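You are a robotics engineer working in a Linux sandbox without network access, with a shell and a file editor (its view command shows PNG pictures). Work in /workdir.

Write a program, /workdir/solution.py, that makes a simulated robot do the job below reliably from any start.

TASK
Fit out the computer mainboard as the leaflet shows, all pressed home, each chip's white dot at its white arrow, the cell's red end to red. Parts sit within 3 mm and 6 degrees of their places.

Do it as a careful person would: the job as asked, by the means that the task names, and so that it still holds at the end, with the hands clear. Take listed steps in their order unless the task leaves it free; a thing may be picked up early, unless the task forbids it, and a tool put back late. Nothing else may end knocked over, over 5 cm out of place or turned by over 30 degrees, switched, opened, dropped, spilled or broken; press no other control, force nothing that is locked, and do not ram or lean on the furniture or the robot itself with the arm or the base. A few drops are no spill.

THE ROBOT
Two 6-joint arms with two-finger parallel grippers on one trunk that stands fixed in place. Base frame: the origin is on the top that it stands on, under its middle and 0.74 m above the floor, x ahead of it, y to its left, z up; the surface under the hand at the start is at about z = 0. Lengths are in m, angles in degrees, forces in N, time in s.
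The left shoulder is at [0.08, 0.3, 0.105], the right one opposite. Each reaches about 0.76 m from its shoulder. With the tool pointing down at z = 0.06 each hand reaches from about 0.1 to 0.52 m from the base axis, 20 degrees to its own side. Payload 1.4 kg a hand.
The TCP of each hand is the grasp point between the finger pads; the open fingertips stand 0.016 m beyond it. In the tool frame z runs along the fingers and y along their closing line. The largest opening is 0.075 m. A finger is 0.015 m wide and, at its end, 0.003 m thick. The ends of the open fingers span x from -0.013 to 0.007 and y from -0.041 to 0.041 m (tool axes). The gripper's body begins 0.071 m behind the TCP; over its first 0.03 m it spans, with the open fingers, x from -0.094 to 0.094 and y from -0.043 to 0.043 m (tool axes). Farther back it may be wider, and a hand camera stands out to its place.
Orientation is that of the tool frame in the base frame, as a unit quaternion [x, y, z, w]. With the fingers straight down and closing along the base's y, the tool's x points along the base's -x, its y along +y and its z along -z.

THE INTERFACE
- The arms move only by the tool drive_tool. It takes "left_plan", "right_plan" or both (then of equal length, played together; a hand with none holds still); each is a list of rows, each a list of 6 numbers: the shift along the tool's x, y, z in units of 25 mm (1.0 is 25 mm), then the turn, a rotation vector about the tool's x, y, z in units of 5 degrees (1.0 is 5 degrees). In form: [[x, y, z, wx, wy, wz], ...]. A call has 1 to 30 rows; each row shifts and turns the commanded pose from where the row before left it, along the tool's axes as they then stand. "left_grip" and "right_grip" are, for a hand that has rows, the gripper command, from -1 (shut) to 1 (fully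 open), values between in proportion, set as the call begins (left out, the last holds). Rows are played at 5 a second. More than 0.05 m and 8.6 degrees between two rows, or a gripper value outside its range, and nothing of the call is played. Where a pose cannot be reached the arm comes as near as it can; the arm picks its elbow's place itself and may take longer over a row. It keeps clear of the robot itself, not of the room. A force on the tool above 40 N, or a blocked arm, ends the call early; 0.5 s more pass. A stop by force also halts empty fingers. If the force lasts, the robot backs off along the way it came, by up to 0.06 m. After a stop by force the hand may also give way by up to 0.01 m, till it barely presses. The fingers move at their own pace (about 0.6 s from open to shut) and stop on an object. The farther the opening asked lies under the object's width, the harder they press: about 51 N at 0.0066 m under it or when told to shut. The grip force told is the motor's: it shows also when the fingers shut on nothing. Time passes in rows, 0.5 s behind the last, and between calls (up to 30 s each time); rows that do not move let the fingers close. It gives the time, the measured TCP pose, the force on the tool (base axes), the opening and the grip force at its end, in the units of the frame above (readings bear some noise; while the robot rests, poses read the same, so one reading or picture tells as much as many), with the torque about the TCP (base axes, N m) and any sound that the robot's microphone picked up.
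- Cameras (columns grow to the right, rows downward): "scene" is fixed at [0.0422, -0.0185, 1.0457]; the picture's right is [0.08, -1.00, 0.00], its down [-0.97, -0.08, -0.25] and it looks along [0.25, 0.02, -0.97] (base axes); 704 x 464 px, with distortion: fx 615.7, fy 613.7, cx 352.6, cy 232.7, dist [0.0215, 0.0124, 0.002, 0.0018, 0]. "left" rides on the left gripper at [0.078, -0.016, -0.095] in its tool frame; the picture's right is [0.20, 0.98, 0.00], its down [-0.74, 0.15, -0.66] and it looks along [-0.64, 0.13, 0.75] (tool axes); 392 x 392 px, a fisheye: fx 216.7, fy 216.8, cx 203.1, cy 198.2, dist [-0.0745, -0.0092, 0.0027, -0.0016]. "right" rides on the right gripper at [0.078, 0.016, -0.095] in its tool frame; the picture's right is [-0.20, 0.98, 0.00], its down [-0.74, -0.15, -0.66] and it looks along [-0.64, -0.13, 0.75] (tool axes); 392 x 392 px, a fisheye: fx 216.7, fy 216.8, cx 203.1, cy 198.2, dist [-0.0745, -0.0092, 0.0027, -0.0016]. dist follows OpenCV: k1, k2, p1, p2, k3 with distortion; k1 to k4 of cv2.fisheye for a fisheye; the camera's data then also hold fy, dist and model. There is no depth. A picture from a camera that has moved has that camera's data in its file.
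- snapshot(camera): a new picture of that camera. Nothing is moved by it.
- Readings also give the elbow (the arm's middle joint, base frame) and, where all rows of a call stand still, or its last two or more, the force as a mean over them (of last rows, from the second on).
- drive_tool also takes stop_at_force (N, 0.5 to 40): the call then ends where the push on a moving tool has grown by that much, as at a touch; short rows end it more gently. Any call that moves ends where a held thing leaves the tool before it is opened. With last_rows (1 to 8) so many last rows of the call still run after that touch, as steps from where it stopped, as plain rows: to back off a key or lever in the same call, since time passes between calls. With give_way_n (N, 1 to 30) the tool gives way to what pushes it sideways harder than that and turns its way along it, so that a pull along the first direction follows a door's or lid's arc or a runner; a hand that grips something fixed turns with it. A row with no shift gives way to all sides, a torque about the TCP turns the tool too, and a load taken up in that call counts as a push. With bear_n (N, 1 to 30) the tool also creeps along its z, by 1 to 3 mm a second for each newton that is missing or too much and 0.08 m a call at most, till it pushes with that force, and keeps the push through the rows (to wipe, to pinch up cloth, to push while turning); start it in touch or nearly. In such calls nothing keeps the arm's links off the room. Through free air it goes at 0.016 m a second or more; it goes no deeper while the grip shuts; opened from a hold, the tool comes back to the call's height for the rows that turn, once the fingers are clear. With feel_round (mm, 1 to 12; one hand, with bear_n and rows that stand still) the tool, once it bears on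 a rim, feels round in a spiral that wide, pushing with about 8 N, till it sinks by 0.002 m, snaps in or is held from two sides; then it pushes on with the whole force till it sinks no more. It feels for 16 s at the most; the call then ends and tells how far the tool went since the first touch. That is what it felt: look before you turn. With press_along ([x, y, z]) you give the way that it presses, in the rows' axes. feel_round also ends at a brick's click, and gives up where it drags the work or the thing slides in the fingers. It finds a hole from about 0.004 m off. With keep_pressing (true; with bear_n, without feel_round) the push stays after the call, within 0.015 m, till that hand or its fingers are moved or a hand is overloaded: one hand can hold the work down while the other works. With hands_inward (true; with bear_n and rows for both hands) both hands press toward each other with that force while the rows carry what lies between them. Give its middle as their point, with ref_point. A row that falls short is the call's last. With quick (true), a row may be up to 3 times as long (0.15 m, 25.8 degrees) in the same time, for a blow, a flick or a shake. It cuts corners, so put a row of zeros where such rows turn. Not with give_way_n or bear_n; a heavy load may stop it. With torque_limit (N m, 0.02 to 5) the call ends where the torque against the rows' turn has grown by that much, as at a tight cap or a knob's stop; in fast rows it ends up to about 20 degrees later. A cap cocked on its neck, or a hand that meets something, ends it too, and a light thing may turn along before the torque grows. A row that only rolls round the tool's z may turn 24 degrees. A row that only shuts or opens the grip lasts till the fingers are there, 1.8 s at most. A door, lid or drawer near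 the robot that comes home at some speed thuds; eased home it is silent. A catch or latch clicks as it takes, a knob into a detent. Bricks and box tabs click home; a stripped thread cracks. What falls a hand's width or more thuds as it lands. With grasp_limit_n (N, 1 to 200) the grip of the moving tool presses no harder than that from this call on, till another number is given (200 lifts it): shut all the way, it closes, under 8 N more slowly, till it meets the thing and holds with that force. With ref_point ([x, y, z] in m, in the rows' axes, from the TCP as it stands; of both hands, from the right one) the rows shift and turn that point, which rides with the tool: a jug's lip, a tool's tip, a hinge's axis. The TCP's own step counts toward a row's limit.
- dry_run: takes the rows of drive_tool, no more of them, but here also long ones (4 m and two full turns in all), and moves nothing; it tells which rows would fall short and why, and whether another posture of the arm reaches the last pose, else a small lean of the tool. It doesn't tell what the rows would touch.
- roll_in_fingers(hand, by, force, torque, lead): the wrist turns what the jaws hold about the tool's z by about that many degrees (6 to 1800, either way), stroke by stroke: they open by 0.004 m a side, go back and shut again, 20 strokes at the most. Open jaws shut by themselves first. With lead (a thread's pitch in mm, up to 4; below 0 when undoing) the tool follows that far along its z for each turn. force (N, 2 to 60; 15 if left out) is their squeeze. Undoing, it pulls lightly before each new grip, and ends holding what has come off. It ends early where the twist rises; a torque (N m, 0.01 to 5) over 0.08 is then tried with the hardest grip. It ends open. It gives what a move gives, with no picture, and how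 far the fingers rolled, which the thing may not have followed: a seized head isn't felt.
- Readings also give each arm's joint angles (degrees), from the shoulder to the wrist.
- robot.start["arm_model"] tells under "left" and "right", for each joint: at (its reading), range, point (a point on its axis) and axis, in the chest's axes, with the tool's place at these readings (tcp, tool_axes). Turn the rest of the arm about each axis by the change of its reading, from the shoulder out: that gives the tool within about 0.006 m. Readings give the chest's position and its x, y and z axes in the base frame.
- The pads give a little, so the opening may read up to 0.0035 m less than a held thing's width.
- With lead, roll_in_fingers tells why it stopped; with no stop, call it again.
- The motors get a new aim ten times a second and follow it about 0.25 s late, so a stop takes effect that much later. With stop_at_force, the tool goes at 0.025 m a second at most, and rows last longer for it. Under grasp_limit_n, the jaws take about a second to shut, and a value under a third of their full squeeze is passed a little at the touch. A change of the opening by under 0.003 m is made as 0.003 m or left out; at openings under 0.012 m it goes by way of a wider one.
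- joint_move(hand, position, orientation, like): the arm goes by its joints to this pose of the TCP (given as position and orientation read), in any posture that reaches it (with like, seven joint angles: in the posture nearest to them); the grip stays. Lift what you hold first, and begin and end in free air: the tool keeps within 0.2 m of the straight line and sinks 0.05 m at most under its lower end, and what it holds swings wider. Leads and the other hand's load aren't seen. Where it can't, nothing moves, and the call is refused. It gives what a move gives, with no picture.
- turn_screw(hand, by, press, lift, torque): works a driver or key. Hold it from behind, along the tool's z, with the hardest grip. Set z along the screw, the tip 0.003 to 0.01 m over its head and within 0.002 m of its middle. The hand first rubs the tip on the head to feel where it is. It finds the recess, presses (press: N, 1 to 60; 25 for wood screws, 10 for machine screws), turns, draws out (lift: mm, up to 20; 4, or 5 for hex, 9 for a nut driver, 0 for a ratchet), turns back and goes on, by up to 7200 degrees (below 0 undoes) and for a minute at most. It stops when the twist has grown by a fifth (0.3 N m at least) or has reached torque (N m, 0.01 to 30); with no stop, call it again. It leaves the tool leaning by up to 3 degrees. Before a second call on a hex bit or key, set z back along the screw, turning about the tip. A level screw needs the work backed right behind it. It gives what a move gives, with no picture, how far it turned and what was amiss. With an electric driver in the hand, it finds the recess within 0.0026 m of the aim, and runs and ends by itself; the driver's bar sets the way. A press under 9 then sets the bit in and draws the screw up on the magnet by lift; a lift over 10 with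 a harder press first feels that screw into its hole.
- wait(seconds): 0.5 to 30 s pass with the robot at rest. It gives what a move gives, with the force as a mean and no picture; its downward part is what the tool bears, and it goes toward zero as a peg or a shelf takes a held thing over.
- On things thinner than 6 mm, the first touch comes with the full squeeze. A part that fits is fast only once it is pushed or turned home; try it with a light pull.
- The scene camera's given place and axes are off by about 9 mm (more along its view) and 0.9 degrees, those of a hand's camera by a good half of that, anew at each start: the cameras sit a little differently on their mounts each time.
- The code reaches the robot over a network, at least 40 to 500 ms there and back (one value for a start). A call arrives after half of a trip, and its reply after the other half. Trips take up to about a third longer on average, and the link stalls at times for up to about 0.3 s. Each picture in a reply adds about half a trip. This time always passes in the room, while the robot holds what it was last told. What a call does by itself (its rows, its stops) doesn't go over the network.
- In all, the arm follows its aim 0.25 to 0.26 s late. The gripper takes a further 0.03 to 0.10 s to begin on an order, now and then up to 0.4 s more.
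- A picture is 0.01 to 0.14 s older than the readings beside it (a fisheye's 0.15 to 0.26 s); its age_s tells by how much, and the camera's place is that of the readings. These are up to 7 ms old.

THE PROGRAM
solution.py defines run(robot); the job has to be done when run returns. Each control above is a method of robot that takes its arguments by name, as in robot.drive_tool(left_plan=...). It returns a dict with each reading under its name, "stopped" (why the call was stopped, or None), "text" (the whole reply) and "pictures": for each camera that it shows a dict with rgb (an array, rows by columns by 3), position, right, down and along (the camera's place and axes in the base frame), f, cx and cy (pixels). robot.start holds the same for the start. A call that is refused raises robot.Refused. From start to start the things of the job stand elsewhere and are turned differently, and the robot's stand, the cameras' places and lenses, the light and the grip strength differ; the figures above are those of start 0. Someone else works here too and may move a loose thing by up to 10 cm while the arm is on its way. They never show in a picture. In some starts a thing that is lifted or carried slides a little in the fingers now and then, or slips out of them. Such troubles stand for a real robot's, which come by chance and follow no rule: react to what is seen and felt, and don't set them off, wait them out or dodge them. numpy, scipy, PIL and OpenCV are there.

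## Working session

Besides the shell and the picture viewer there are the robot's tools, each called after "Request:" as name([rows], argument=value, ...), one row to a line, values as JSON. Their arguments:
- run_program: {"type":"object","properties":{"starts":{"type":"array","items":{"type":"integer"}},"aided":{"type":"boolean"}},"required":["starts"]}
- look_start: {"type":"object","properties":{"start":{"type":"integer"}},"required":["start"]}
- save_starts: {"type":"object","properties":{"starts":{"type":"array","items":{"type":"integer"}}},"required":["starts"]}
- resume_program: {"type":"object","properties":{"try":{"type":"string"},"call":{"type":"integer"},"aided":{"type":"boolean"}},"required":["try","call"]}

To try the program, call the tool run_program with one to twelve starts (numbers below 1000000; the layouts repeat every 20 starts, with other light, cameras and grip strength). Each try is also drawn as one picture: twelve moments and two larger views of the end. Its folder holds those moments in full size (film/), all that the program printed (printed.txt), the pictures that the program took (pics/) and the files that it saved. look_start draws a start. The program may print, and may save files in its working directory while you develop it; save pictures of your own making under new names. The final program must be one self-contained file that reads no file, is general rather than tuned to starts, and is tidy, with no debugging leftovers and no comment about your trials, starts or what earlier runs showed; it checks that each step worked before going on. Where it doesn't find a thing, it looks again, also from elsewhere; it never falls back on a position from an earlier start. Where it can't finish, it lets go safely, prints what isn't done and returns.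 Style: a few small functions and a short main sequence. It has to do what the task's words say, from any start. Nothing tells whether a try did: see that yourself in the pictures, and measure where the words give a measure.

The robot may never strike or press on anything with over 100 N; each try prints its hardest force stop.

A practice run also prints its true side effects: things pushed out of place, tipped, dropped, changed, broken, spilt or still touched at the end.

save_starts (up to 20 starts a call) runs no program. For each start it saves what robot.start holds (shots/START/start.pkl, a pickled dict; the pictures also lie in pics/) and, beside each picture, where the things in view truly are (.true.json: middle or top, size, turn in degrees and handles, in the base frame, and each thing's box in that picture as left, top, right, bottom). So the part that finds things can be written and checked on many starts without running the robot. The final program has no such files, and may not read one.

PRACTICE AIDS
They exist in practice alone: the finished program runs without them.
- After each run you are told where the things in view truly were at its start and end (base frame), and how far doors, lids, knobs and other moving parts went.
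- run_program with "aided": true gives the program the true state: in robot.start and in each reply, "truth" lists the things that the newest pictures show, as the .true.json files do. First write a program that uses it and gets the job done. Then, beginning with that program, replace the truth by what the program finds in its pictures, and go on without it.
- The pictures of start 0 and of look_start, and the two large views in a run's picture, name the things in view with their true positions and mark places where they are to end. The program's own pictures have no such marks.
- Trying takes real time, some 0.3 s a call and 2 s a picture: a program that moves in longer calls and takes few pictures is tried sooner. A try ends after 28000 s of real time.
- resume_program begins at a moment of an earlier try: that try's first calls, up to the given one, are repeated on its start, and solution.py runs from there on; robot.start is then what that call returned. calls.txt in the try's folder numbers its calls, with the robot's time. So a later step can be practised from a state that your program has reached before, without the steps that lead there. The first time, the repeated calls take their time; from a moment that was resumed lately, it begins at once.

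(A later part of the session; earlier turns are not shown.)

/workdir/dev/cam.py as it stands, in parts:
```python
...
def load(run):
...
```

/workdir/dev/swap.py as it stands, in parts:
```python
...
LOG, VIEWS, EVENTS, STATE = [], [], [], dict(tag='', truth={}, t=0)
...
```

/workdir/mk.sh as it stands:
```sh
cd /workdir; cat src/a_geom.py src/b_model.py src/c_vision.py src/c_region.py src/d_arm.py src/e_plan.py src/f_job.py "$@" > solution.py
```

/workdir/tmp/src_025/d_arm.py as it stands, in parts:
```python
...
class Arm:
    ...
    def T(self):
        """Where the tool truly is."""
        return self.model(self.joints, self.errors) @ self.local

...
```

```bash
cd /workdir && cp tmp/solution_025.py solution.py; for s in 339 337; do echo "#### $s"; awk '/===== modulator/{f=1} f' runs/027_start$s/trace.txt | grep -E "=====|inspect|PLAN|TROUBLE|picked|recheck|lying|TEXT" | cut -c1-170 | head -75; done
```

```text
#### 339
[71 128s] ===== modulator
[78 145s]   lying modulator (96.6 -393.3 15.9 yaw 132 tilt 155) q 0.29 cpu 1.1
[78 145s]  inspect False 0.07/37 
[84 163s]   lying heat sink (-19.8 -378.0 20.2 yaw 65 tilt 58) q 0.28 cpu 0.7
[84 163s]  inspect True 0.47/90 (-22.0 -378.8 20.0 yaw 64 tilt 57)
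[86 170s]   lying modulator (91.0 -394.0 23.8 yaw 160 tilt 136) q 0.33 cpu 0.5
[92 185s]   lying modulator (96.5 -393.1 15.0 yaw 134 tilt 150) q 0.34 cpu 1.1
[92 185s]  inspect False 0.06/45 
[92 185s]   lying modulator (-3.3 -367.9 58.5 yaw -90 tilt 85) q 0.28 cpu 0.5
[98 205s]   lying modulator (5.7 -369.7 60.0 yaw 83 tilt 126) q -0.07 cpu 1.2
[98 205s]  inspect False 0.20/57 
[100 213s]   lying modulator (-0.1 -264.0 52.2 yaw -34 tilt 39) q 0.00 cpu 0.4
[102 216s]   lying modulator (51.2 -323.9 42.9 yaw 72 tilt 91) q 0.22 cpu 0.5
[104 220s]   lying modulator (-14.0 -341.9 77.0 yaw -19 tilt 29) q 0.49 cpu 0.5
[110 234s]   lying modulator (15.0 -370.4 56.0 yaw 2 tilt 127) q -0.14 cpu 1.1
[110 234s]  inspect False 0.05/23 
[110 234s]   lying modulator (142.0 -196.0 277.1 yaw -179 tilt 7) q 0.00 cpu 0.4
[112 242s]   lying modulator (50.8 -155.4 43.6 yaw 57 tilt 14) q 0.24 cpu 0.5
[115 246s]   lying modulator (-268.4 -390.3 12.2 yaw -17 tilt 4) q 0.29 cpu 0.5
[115 246s]   lying modulator (-259.4 -399.3 15.6 yaw -122 tilt 29) q 0.00 cpu 0.1
[115 246s]  inspect False 0.00/0 
[115 246s]   lying modulator (-267.4 -385.5 49.0 yaw -16 tilt 92) q 0.35 cpu 0.5
[118 246s]   lying modulator (-258.4 -394.5 15.6 yaw -122 tilt 29) q 0.00 cpu 0.1
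[118 246s]  inspect False 0.00/0 
[120 254s]   lying modulator (181.0 -158.0 286.2 yaw -26 tilt 94) q 0.00 cpu 0.4
[122 259s]   lying modulator (-112.2 -143.9 42.9 yaw 129 tilt 9) q 0.10 cpu 0.4
[124 262s]   lying modulator (-115.5 -224.2 48.1 yaw -26 tilt 16) q 0.47 cpu 0.4
[130 276s]   lying modulator (-86.9 -221.1 60.0 yaw -87 tilt 125) q -0.85 cpu 1.0
[130 276s]  inspect False 0.11/85 
[130 276s]   lying modulator (-120.0 -209.0 82.4 yaw -27 tilt 41) q 0.00 cpu 0.4
[132 284s]   lying modulator (-259.0 -230.0 19.7 yaw 103 tilt 72) q 0.00 cpu 0.5
[135 292s]   lying modulator (142.0 -93.0 280.0 yaw -29 tilt 167) q 0.00 cpu 0.4
[137 295s]   lying modulator (70.3 56.1 56.7 yaw 54 tilt 92) q 0.21 cpu 0.5
[139 300s]   lying modulator (-259.0 96.0 12.1 yaw 131 tilt 1) q 0.00 cpu 0.4
[141 304s]   lying modulator (190.0 92.0 282.4 yaw -52 tilt 1) q 0.00 cpu 0.4
[143 308s]   lying modulator (-116.1 213.1 42.0 yaw 102 tilt 55) q 0.63 cpu 0.5
[149 320s]   lying modulator (-112.4 242.9 51.9 yaw 50 tilt 124) q -0.86 cpu 1.1
[149 320s]  inspect False 0.07/52 
[149 320s]   lying modulator (-114.1 198.8 86.9 yaw -42 tilt 22) q 0.42 cpu 0.4
[155 339s]   lying modulator (-107.4 231.2 51.6 yaw 140 tilt 125) q -0.83 cpu 1.0
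[155 339s]  inspect False 0.11/34 
[157 348s]   lying modulator (-72.0 231.7 32.6 yaw 99 tilt 87) q 0.02 cpu 0.5
[159 352s]   lying modulator (172.0 151.0 282.3 yaw -72 tilt 1) q 0.00 cpu 0.4
[161 356s]   lying modulator (-114.9 232.0 125.4 yaw -83 tilt 141) q 0.57 cpu 0.4
[167 367s]   lying modulator (-127.8 226.9 49.6 yaw 171 tilt 126) q -0.74 cpu 1.2
[167 367s]  inspect False 0.15/71 
[167 367s]   lying modulator (55.2 316.0 44.0 yaw 9 tilt 63) q 0.27 cpu 0.5
[173 385s]   lying modulator (89.6 328.4 53.8 yaw -13 tilt 124) q -0.86 cpu 1.2
[173 385s]  inspect False 0.15/89 
[176 394s]   lying modulator (-267.2 337.5 21.6 yaw -18 tilt 36) q 0.52 cpu 0.4
[188 403s]   lying modulator (-299.9 360.2 14.3 yaw -101 tilt 166) q 0.50 cpu 0.5
[188 403s]  inspect False 0.03/6 
[188 403s]   lying modulator (-62.3 176.5 32.0 yaw -119 tilt 23) q 0.17 cpu 0.5
[190 410s]   lying modulator (157.0 276.0 281.9 yaw -120 tilt 178) q 0.00 cpu 0.5
[192 413s]   lying modulator (46.8 334.5 81.4 yaw 75 tilt 22) q 0.03 cpu 0.5
[194 417s]   lying modulator (-243.1 461.3 16.8 yaw 75 tilt 135) q 0.65 cpu 0.5
[201 428s]   lying modulator (-282.6 469.0 16.1 yaw 77 tilt 143) q 0.67 cpu 1.1
[201 428s]  inspect False 0.03/15 
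[201 428s]   lying modulator (-234.6 469.6 53.3 yaw 76 tilt 128) q 0.71 cpu 0.5
[207 443s]   lying modulator (-272.4 470.5 16.9 yaw 100 tilt 134) q 0.68 cpu 1.1
[207 443s]  inspect False 0.12/43 
[207 443s] TROUBLE it is not to be seen where a hand can take it
[207 443s] ===== heat sink
[207 443s] PLAN heat sink right from (-17.1 -373.0 24.8 yaw 64 tilt 57) to (48.0 30.0 51.0 yaw -0 tilt 0) w 57 slant 26/40 yaw -0 tip -15.7 cpu 0.7
[210 456s]   recheck [ 0.1  -0.06  0.    0.    0.   -0.01] ['0.37/31', '0.38/32'] q [0.3]
[212 459s]   recheck [ 0.1  -0.01 -0.   -0.    0.   -0.06] ['0.34/30', '0.36/31'] q [0.26]
[221 473s] TROUBLE missed
[221 473s]  picked o 66.2
[227 488s]   lying heat sink (-24.7 -378.2 21.3 yaw -84 tilt 82) q 0.37 cpu 0.6
[227 488s]  inspect True 0.25/77 (-21.8 -380.2 20.8 yaw 60 tilt 59)
[227 488s] PLAN heat sink right from (-16.6 -374.5 25.5 yaw 60 tilt 59) to (48.0 30.0 51.0 yaw -0 tilt 0) w 57 slant 28/36 yaw -0 tip -16.4 cpu 0.4
[229 495s]   recheck [-0.22  0.24  0.    0.   -0.    0.13] ['0.22/26', '0.32/28'] q [0.18]
[231 497s]   recheck [-0.25  0.24  0.    0.   -0.    0.15] ['0.22/26', '0.29/28'] q [0.18]
[242 514s] TROUBLE missed
[242 514s]  picked o 66.2
#### 337
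[88 149s] ===== modulator
[95 165s]   lying modulator (53.9 -236.0 29.6 yaw 177 tilt 147) q 0.13 cpu 1.1
[95 165s]  inspect False 0.29/120 
[101 181s]   lying heat sink (19.0 -360.5 39.5 yaw -121 tilt 125) q 0.00 cpu 0.7
[101 181s]  inspect False 0.00/0 
[103 190s]   lying modulator (45.3 -234.9 36.1 yaw -56 tilt 89) q 0.25 cpu 0.5
[105 194s]   lying modulator (54.5 -237.9 29.4 yaw 1 tilt 83) q 0.28 cpu 0.5
[111 207s]   lying modulator (54.0 -236.1 30.1 yaw 176 tilt 145) q 0.14 cpu 1.1
[111 207s]  inspect False 0.24/158 
[111 207s]   lying modulator (4.5 -155.6 55.8 yaw 85 tilt 63) q 0.26 cpu 0.4
[117 225s]   lying modulator (10.3 -137.6 52.7 yaw -18 tilt 125) q -0.81 cpu 1.1
[117 225s]  inspect False 0.23/63 
[119 234s]   lying modulator (46.8 -159.7 86.8 yaw -42 tilt 106) q 0.21 cpu 0.4
[121 238s]   lying modulator (148.0 -134.0 289.3 yaw -49 tilt 111) q 0.00 cpu 0.4
[123 241s]   lying modulator (74.3 -136.4 45.7 yaw -108 tilt 13) q 0.10 cpu 0.4
[125 246s]   lying modulator (1.0 -288.0 41.8 yaw 131 tilt 1) q 0.00 cpu 0.4
[127 250s]   lying modulator (-27.6 -426.1 18.6 yaw 88 tilt 87) q 0.56 cpu 0.4
[134 264s]   lying modulator (-28.0 -426.4 18.4 yaw 90 tilt 91) q 0.50 cpu 1.0
[134 264s]  inspect True 0.51/222 (-26.5 -425.8 18.9 yaw 86 tilt 87)
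[136 264s] PLAN modulator right from (-27.4 -437.2 15.6 yaw 86 tilt 87) to (53.5 -225.4 27.9 yaw -106 tilt 90) w 43 slant 9/6 yaw 74 tip -9.2 cpu 1.5
[138 278s]   recheck [ 0.19 -0.11 -0.   -0.01  0.    0.89] ['0.68/113', '0.76/129'] q [0.51]
[140 280s]   recheck [ 0.81 -0.31 -0.   -0.    0.    0.18] ['0.46/59', '0.40/54'] q [0.41]
[144 288s]  picked o 43.3
[157 313s]    TEXT stopped in row 1 (right hand): the force on the tool passed its limit at 40 N (the readings are from after the stop); the commanded pose is now the mea
[158 315s] TROUBLE the right arm was stopped (stopped in row 1 (right hand): the force on the tool passed its limit at 40 N (the readings are from after the stop); the co
[158 315s] ===== modulator
[164 328s]   lying modulator (16.8 -255.2 26.0 yaw 165 tilt 21) q 0.53 cpu 1.2
[164 328s]  inspect True 0.37/519 (16.3 -254.9 23.6 yaw 168 tilt 16)
[164 328s] PLAN modulator right from (17.0 -254.6 35.5 yaw 168 tilt 16) to (42.0 -204.1 37.4 yaw -140 tilt 0) w 43 slant 2/16 yaw 40 tip -12.4 cpu 2.0
[166 340s]   recheck [ 0.08 -0.04 -0.02  0.    0.   -0.22] ['0.89/206', '0.89/206'] q [0.62]
[168 342s]   recheck [ 0.05 -0.01 -0.02  0.    0.   -0.09] ['0.52/214', '0.55/230'] q [0.6]
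[183 366s]  picked o 42.9
[196 387s] ===== modulator
[202 400s]   lying modulator (34.5 -205.6 33.7 yaw -148 tilt 41) q 0.47 cpu 1.2
[202 400s]  inspect True 0.62/865 (34.9 -206.5 35.3 yaw -147 tilt 46)
[202 400s] PLAN modulator right from (34.0 -197.6 43.1 yaw -147 tilt 46) to (54.1 -119.2 51.8 yaw -0 tilt 0) w 28 slant 38/8 yaw 90 tip -12.5 cpu 0.4
[204 412s]   recheck [ 0.86 -1.25 -1.3   0.36 -0.42  0.46] ['0.46/189', '0.71/235'] q [0.46]
[206 414s]   recheck [ 0.64 -1.9  -0.98 -0.27 -0.4   1.22] ['0.53/185', '0.67/241'] q [0.56]
[215 429s]  picked o 27.1
[238 471s]    TEXT heard: snap
[241 476s] ===== heat sink
[247 489s]   lying heat sink (52.0 -384.5 25.2 yaw -135 tilt 54) q 0.00 cpu 0.6
[247 489s]  inspect False 0.00/0 
[249 498s]   lying heat sink (45.1 -495.9 17.0 yaw -94 tilt 108) q 0.43 cpu 0.3
[251 504s]   lying heat sink (22.9 -505.0 13.0 yaw 86 tilt 163) q 0.65 cpu 0.3
[251 504s]  inspect False 0.00/0 
[251 504s]   lying heat sink (18.2 -486.4 44.3 yaw 86 tilt 174) q 0.47 cpu 0.3
[255 513s]   lying heat sink (-7.7 -509.1 9.7 yaw 92 tilt 177) q 0.69 cpu 0.4
[255 513s]  inspect False 0.00/0 
[257 520s]   lying heat sink (77.3 -481.1 33.7 yaw -105 tilt 105) q 0.60 cpu 0.3
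[261 529s]   lying heat sink (87.1 -506.6 9.4 yaw 92 tilt 179) q 0.65 cpu 0.4
[261 529s]  inspect False 0.00/0 
[261 529s]   lying heat sink (34.2 -272.4 26.2 yaw 135 tilt 110) q 0.37 cpu 0.3
[267 544s]   lying heat sink (42.7 -241.9 23.1 yaw 3 tilt 0) q 0.39 cpu 0.6
[267 544s]  inspect True 0.59/943 (41.9 -239.2 22.1 yaw 4 tilt 3)
[267 544s] PLAN heat sink right from (42.4 -239.1 31.0 yaw 4 tilt 3) to (48.0 30.0 51.0 yaw 180 tilt 0) w 19 slant 9/8 yaw 90 tip -10.0 cpu 0.3
[269 554s]   recheck [ 0.71 -0.08 -0.    0.    0.    0.87] ['0.22/135', '0.21/128'] q [-0.11]
[271 557s]   recheck [ 0.96  0.01 -0.    0.    0.    0.21] ['0.18/100', '0.28/134'] q [-0.07]
[275 564s]  picked o 13.2
[276 566s] TROUBLE it slipped out of the fingers
[276 566s] ===== heat sink
[282 577s]   lying heat sink (17.0 -240.6 23.2 yaw 0 tilt 179) q 0.59 cpu 0.7
[282 577s]  inspect True 0.19/140 (18.2 -240.9 22.9 yaw -2 tilt 180)
[285 577s] PLAN heat sink right from (18.2 -240.9 13.9 yaw -2 tilt 180) to (42.8 -193.4 22.8 yaw -87 tilt 114) w 57 slant 28/38 yaw -87 tip -11.4 cpu 2.1
[287 589s]   recheck [-0.01  0.03  0.   -0.    0.    0.03] ['0.78/54', '0.78/53'] q [0.49]
[289 592s]   recheck [ 0.06 -0.09  0.   -0.   -0.    0.07] ['0.50/45', '0.45/43'] q [0.49]
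[293 599s]  picked o 56.1
[300 613s] ===== heat sink
[306 625s]   lying heat sink (43.6 -206.4 23.8 yaw 91 tilt 91) q 0.59 cpu 0.5
[306 625s]  inspect True 0.24/71 (44.4 -206.1 23.6 yaw 93 tilt 90)
[308 625s] PLAN heat sink right from (43.9 -197.1 23.7 yaw 93 tilt 90) to (13.3 -192.9 32.9 yaw 89 tilt 24) w 52 slant 26/40 yaw 89 tip -3.4 cpu 1.8
[310 633s]   recheck [ 0.01 -0.1   0.    0.   -0.    0.01] ['0.10/5', '0.12/6'] q [0.64]
[312 636s]   recheck [ 0.05 -0.04  0.    0.    0.    0.  ] ['0.00/0', '0.00/0'] q [0.64]
[319 648s]  picked o 50.6
[326 660s] ===== heat sink
```

```bash
cd /workdir && cat > dev/moved.py <<'E'
import pickle,glob,sys,numpy as np
for d in sys.argv[1:]:
    try: LOG,V=pickle.load(open(d+'/log.pkl','rb'))
    except Exception: continue
    tags={v['call']:v['tag'] for v in V}; seen={}; tag='survey'; touched=set(); out=[]
    for i,(n,kw,r) in enumerate(LOG):
        tag=tags.get(i+1,tag); T=r.get('truth')
        if not T: continue
        things=T if isinstance(T,list) else [t for v in T.values() for t in (v['things'] if isinstance(v,dict) else v)]
        tcp=[np.array(r[s+'_position']) for s in('left','right') if s+'_position' in r]
        for t in things:
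            nm=t['name']
            if nm in('memory module','port chip') or 'centre' not in t: continue
            c=np.array(t['centre'])
            if nm in seen and nm not in touched and np.linalg.norm(c-seen[nm][0])>0.006 and all(np.linalg.norm(c-p)>0.04 for p in tcp):
                out.append('%s %.0fmm between call %d (%s) and %d (%s)'%(nm,1000*np.linalg.norm(c-seen[nm][0]),seen[nm][1],seen[nm][2],i,tag))
            if any(np.linalg.norm(c-p)<0.04 for p in tcp): touched.add(nm)
            seen[nm]=(c,i,tag)
    if out: print(d[5:],'; '.join(out))
E
python dev/moved.py runs/0{18,19,20,22,23,24,26,27}_* | cut -c1-260
```

```text
018_start113 monitor plug 42mm between call 16 (survey) and 16 (survey); monitor plug 42mm between call 16 (survey) and 17 (survey); monitor plug 42mm between call 17 (survey) and 17 (survey); monitor plug 42mm between call 17 (survey) and 18 (survey); monitor
018_start85 monitor plug 42mm between call 16 (survey) and 16 (survey); monitor plug 42mm between call 16 (survey) and 17 (survey); monitor plug 42mm between call 17 (survey) and 17 (survey); monitor plug 42mm between call 17 (survey) and 18 (survey); monitor 
018_start88 monitor plug 42mm between call 19 (survey) and 30 (survey); monitor plug 42mm between call 31 (survey) and 399 (memory module 1)
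019_start120 modulator can 9mm between call 176 (system chip) and 177 (system chip)
019_start121 modulator can 66mm between call 590 (modulator) and 591 (modulator)
019_start125 monitor plug 42mm between call 16 (survey) and 16 (survey); monitor plug 42mm between call 16 (survey) and 17 (survey); monitor plug 42mm between call 17 (survey) and 17 (survey); monitor plug 42mm between call 17 (survey) and 18 (survey); monitor
019_start132 monitor plug 42mm between call 179 (system chip) and 180 (letters chip); monitor plug 42mm between call 186 (letters chip) and 255 (sound chip)
019_start85 monitor plug 42mm between call 16 (survey) and 16 (survey); monitor plug 42mm between call 16 (survey) and 17 (survey); monitor plug 42mm between call 17 (survey) and 17 (survey); monitor plug 42mm between call 17 (survey) and 18 (survey); monitor 
020_start142 monitor plug 42mm between call 28 (survey) and 28 (survey); monitor plug 42mm between call 28 (survey) and 29 (survey); monitor plug 42mm between call 29 (survey) and 29 (survey); monitor plug 42mm between call 29 (survey) and 41 (survey)
020_start146 monitor plug 42mm between call 16 (survey) and 16 (survey); monitor plug 42mm between call 16 (survey) and 17 (survey); monitor plug 42mm between call 19 (survey) and 19 (survey); monitor plug 42mm between call 19 (survey) and 20 (survey); monitor
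020_start153 monitor plug 42mm between call 16 (survey) and 16 (survey); monitor plug 42mm between call 16 (survey) and 17 (survey); monitor plug 42mm between call 17 (survey) and 17 (survey); monitor plug 42mm between call 17 (survey) and 18 (survey); monitor
020_start159 monitor plug 42mm between call 103 (video chip) and 103 (video chip); monitor plug 42mm between call 103 (video chip) and 104 (clock crystal); monitor plug 42mm between call 163 (letters chip) and 163 (letters chip); monitor plug 42mm between call
020_start85 monitor plug 42mm between call 16 (survey) and 16 (survey); monitor plug 42mm between call 16 (survey) and 17 (survey); monitor plug 42mm between call 17 (survey) and 17 (survey); monitor plug 42mm between call 17 (survey) and 18 (survey); monitor 
022_start203 monitor plug 42mm between call 19 (survey) and 30 (survey); monitor plug 42mm between call 31 (survey) and 34 (survey); monitor plug 42mm between call 622 (heat sink) and 623 (heat sink); monitor plug 42mm between call 632 (heat sink) and 633 (hea
022_start205 monitor plug 42mm between call 28 (survey) and 28 (survey); monitor plug 42mm between call 28 (survey) and 29 (survey); monitor plug 42mm between call 29 (survey) and 29 (survey); monitor plug 42mm between call 29 (survey) and 42 (survey); monitor
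022_start212 monitor plug 42mm between call 172 (system chip) and 173 (letters chip); monitor plug 42mm between call 173 (letters chip) and 173 (letters chip); monitor plug 42mm between call 173 (letters chip) and 174 (letters chip); monitor plug 42mm between 
022_start213 monitor plug 42mm between call 31 (survey) and 31 (survey); monitor plug 42mm between call 31 (survey) and 32 (survey); heat sink 71mm between call 519 (modulator) and 520 (modulator)
022_start214 monitor plug 42mm between call 16 (survey) and 16 (survey); monitor plug 42mm between call 16 (survey) and 17 (survey); monitor plug 42mm between call 19 (survey) and 19 (survey); monitor plug 42mm between call 19 (survey) and 20 (survey); monitor
022_start217 monitor plug 42mm between call 185 (letters chip) and 185 (letters chip); monitor plug 42mm between call 185 (letters chip) and 186 (letters chip); monitor plug 42mm between call 186 (letters chip) and 186 (letters chip); monitor plug 42mm between
022_start222 patch lead 69mm between call 505 (fuse) and 505 (fuse); patch lead 69mm between call 505 (fuse) and 506 (fuse); patch lead 69mm between call 506 (fuse) and 506 (fuse); patch lead 69mm between call 506 (fuse) and 507 (fuse)
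022_start225 monitor plug 42mm between call 28 (survey) and 28 (survey); monitor plug 42mm between call 28 (survey) and 29 (survey); monitor plug 42mm between call 29 (survey) and 29 (survey); monitor plug 42mm between call 29 (survey) and 42 (survey)
023_start120 modulator can 14mm between call 161 (clock crystal) and 162 (clock crystal)
023_start226 monitor plug 42mm between call 168 (system chip) and 169 (letters chip)
023_start228 heat sink 70mm between call 534 (modulator) and 535 (modulator)
024_start250 monitor plug 42mm between call 40 (survey) and 40 (survey); monitor plug 42mm between call 40 (survey) and 73 (processor); monitor plug 42mm between call 73 (processor) and 73 (processor); monitor plug 42mm between call 73 (processor) and 113 (vid
024_start253 monitor plug 42mm between call 31 (survey) and 31 (survey); heat sink 46mm between call 541 (modulator) and 542 (modulator)
024_start277 modulator can 97mm between call 524 (cell) and 525 (cell)
027_start333 monitor plug 42mm between call 137 (modulator) and 137 (modulator); monitor plug 42mm between call 137 (modulator) and 138 (modulator); monitor plug 42mm between call 138 (modulator) and 138 (modulator)
027_start334 modulator can 53mm between call 84 (video chip) and 85 (video chip)
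027_start337 modulator can 74mm between call 94 (modulator) and 95 (modulator)
```

```bash
cd /workdir && sed -i "s/('memory module','port chip')/('memory module','port chip','monitor plug','patch lead')/" dev/moved.py && python dev/moved.py runs/0{1,2}*_* | cut -c1-220; for r in 022_start213 023_start228 024_start253; do echo "## $r"; awk '/===== modulator/{f=1} f' runs/$r/trace.txt | grep -E "=====|inspect|PLAN|TROUBLE" | cut -c1-150 | head -12; done
```

```text
012_start0 modulator can 9mm between call 334 (system chip) and 335 (system chip)
012_start12 mainboard leaflet 23mm between call 407 (memory module 2) and 408 (memory module 2); mainboard leaflet 10mm between call 408 (memory module 2) and 550 (cell)
012_start2 phono plug 42mm between call 234 (clock crystal) and 234 (clock crystal); phono plug 42mm between call 234 (clock crystal) and 245 (clock crystal); phono plug 42mm between call 1065 (right port chip) and 1065 
012_start5 mainboard leaflet 8mm between call 595 (memory module 3) and 610 (memory module 3)
013_start19 heat sink 90mm between call 614 (modulator) and 615 (modulator)
014_start20 modulator can 10mm between call 159 (clock crystal) and 160 (clock crystal)
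014_start32 heat sink 94mm between call 641 (heat sink) and 642 (heat sink)
014_start33 heat sink 55mm between call 555 (cell) and 556 (cell)
015_start40 modulator can 10mm between call 146 (clock crystal) and 147 (clock crystal)
015_start42 phono plug 42mm between call 542 (modulator) and 542 (modulator); phono plug 42mm between call 542 (modulator) and 543 (modulator); phono plug 42mm between call 543 (modulator) and 543 (modulator); phono plug
017_start80 modulator can 10mm between call 140 (clock crystal) and 141 (clock crystal)
018_start85 heat sink 65mm between call 540 (modulator) and 541 (modulator); heat sink 21mm between call 541 (modulator) and 542 (heat sink)
019_start120 modulator can 9mm between call 176 (system chip) and 177 (system chip)
019_start121 modulator can 66mm between call 590 (modulator) and 591 (modulator)
022_start213 heat sink 71mm between call 519 (modulator) and 520 (modulator)
023_start120 modulator can 14mm between call 161 (clock crystal) and 162 (clock crystal)
023_start228 heat sink 70mm between call 534 (modulator) and 535 (modulator)
024_start253 heat sink 46mm between call 541 (modulator) and 542 (modulator)
024_start277 modulator can 97mm between call 524 (cell) and 525 (cell)
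027_start334 modulator can 53mm between call 84 (video chip) and 85 (video chip)
027_start337 modulator can 74mm between call 94 (modulator) and 95 (modulator)
## 022_start213
[492 713s] ===== modulator
[498 724s]  inspect True 0.93/992 (-14.1 -384.1 17.6 yaw 38 tilt 20)
[498 724s] PLAN modulator right from (-17.3 -390.1 27.3 yaw 38 tilt 20) to (54.1 -119.2 51.8 yaw -0 tilt 0) w 28 slant 13/20 yaw -90 tip -12.3 cpu 1.3
[520 768s] ===== heat sink
[526 779s]  inspect False 0.00/0 
[534 796s]  inspect True 0.48/117 (67.2 -216.7 23.0 yaw 64 tilt 88)
[534 796s] PLAN heat sink right from (71.1 -208.6 23.2 yaw 64 tilt 88) to (57.6 -203.7 23.6 yaw -111 tilt 90) w 57 slant 0/2 yaw 69 tip -14.1 cpu 1.4
[554 838s] ===== heat sink
[560 851s]  inspect True 0.46/92 (60.0 -194.9 23.0 yaw -111 tilt 90)
[561 851s] PLAN heat sink right from (56.9 -203.3 22.9 yaw -111 tilt 90) to (60.7 -234.8 32.9 yaw 77 tilt 12) w 57 slant 38/40 yaw -103 tip -14.6 cpu 
[587 901s] ===== heat sink
[593 912s]  inspect True 0.71/1121 (60.2 -237.7 22.8 yaw 77 tilt 0)
## 023_start228
[485 695s] ===== modulator
[491 706s]  inspect True 0.27/359 (41.1 -301.2 27.7 yaw 9 tilt 8)
[491 706s] PLAN modulator right from (35.7 -302.0 38.2 yaw 9 tilt 8) to (54.1 -119.2 51.8 yaw -0 tilt 0) w 43 slant 8/0 yaw -0 tip -12.5 cpu 0.2
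[535 773s] ===== heat sink
[541 782s]  inspect False 0.00/0 
[548 796s]  inspect True 0.38/80 (-42.5 -446.8 10.8 yaw 90 tilt 90)
[550 796s] PLAN heat sink right from (-42.5 -455.8 10.8 yaw 90 tilt 90) to (18.2 -231.6 23.6 yaw -18 tilt 90) w 57 slant 14/14 yaw -18 tip -13.3 cpu 2
[571 840s] ===== heat sink
[577 850s]  inspect True 0.36/139 (27.8 -233.3 22.8 yaw 161 tilt 90)
[579 850s] PLAN heat sink right from (19.3 -230.3 22.8 yaw 161 tilt 90) to (-111.0 -172.3 32.9 yaw -6 tilt 24) w 57 slant 26/40 yaw 174 tip -15.0 cpu 
[602 895s] ===== heat sink
[609 918s]  inspect True 0.60/1023 (-118.2 -171.8 22.0 yaw -6 tilt 1)
## 024_start253
[516 797s] ===== modulator
[522 808s]  inspect True 0.92/990 (-14.1 -384.2 17.4 yaw 38 tilt 20)
[522 808s] PLAN modulator right from (-17.2 -390.2 27.2 yaw 38 tilt 20) to (41.8 -209.8 37.4 yaw 67 tilt 0) w 43 slant 20/24 yaw 67 tip -12.2 cpu 1.6
[542 849s] ===== modulator
[548 862s]  inspect True 0.62/705 (44.7 -203.8 23.2 yaw 67 tilt 12)
[548 862s] PLAN modulator right from (44.0 -205.1 35.0 yaw 67 tilt 12) to (54.1 -119.2 51.8 yaw -0 tilt 0) w 43 slant 12/0 yaw -0 tip -12.5 cpu 0.1
[579 918s] ===== heat sink
[585 930s]  inspect True 0.83/1174 (-1.2 -267.6 22.7 yaw 59 tilt 1)
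[585 930s] PLAN heat sink right from (-1.1 -267.5 31.6 yaw 59 tilt 1) to (48.0 30.0 51.0 yaw 180 tilt 0) w 19 slant 1/0 yaw 90 tip -10.0 cpu 0.2
[630 1015s] ===== parking
[630 1015s] ===== parking
[631 1020s] ===== parking
```

```bash
cd /workdir && sh mk.sh && python -c "import solution" && cp solution.py tmp/solution_028.py && rm -rf tmp/src_028 && cp -r src tmp/src_028 && diff tmp/solution_025.py solution.py
```

```text
10c10
< from itertools import product
---
> from itertools import permutations, product
1295a1296,1304
> def rough_places(scene, parts, views):
>     """Each part with its likeliest pose and how well that fits, sought in what the parts before it leave unexplained."""
>     found = []
>     for part in parts:
>         others = [other.at(T) for other, T, _ in found]
>         found.append((part, *lying(part, views, scene.known() + others, np.array([0, -270]), 220)))
>     return found
> 
> 
1308,1312c1317,1321
<     for part in scene.parts:
<         if part.kind not in RESTS:
<             T, quality = lying(part, right, scene.known(), np.array([0, -270]), 220)
<             if quality > 0.15:
<                 part.lay(T)
---
>     loose = [part for part in scene.parts if part.kind not in RESTS]
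>     readings = [rough_places(scene, order, right) for order in permutations(loose)]
>     for part, T, quality in max(readings, key=lambda found: min(quality for *_, quality in found)):
>         if quality > 0.15:
>             part.lay(T)
1357a1367,1369
>     for other in scene.parts:
>         if other is not part and other.T is not None and other.spread is None:
>             inspect(scene, other, other.T)  # a wrong guess at another part might hide this one
```

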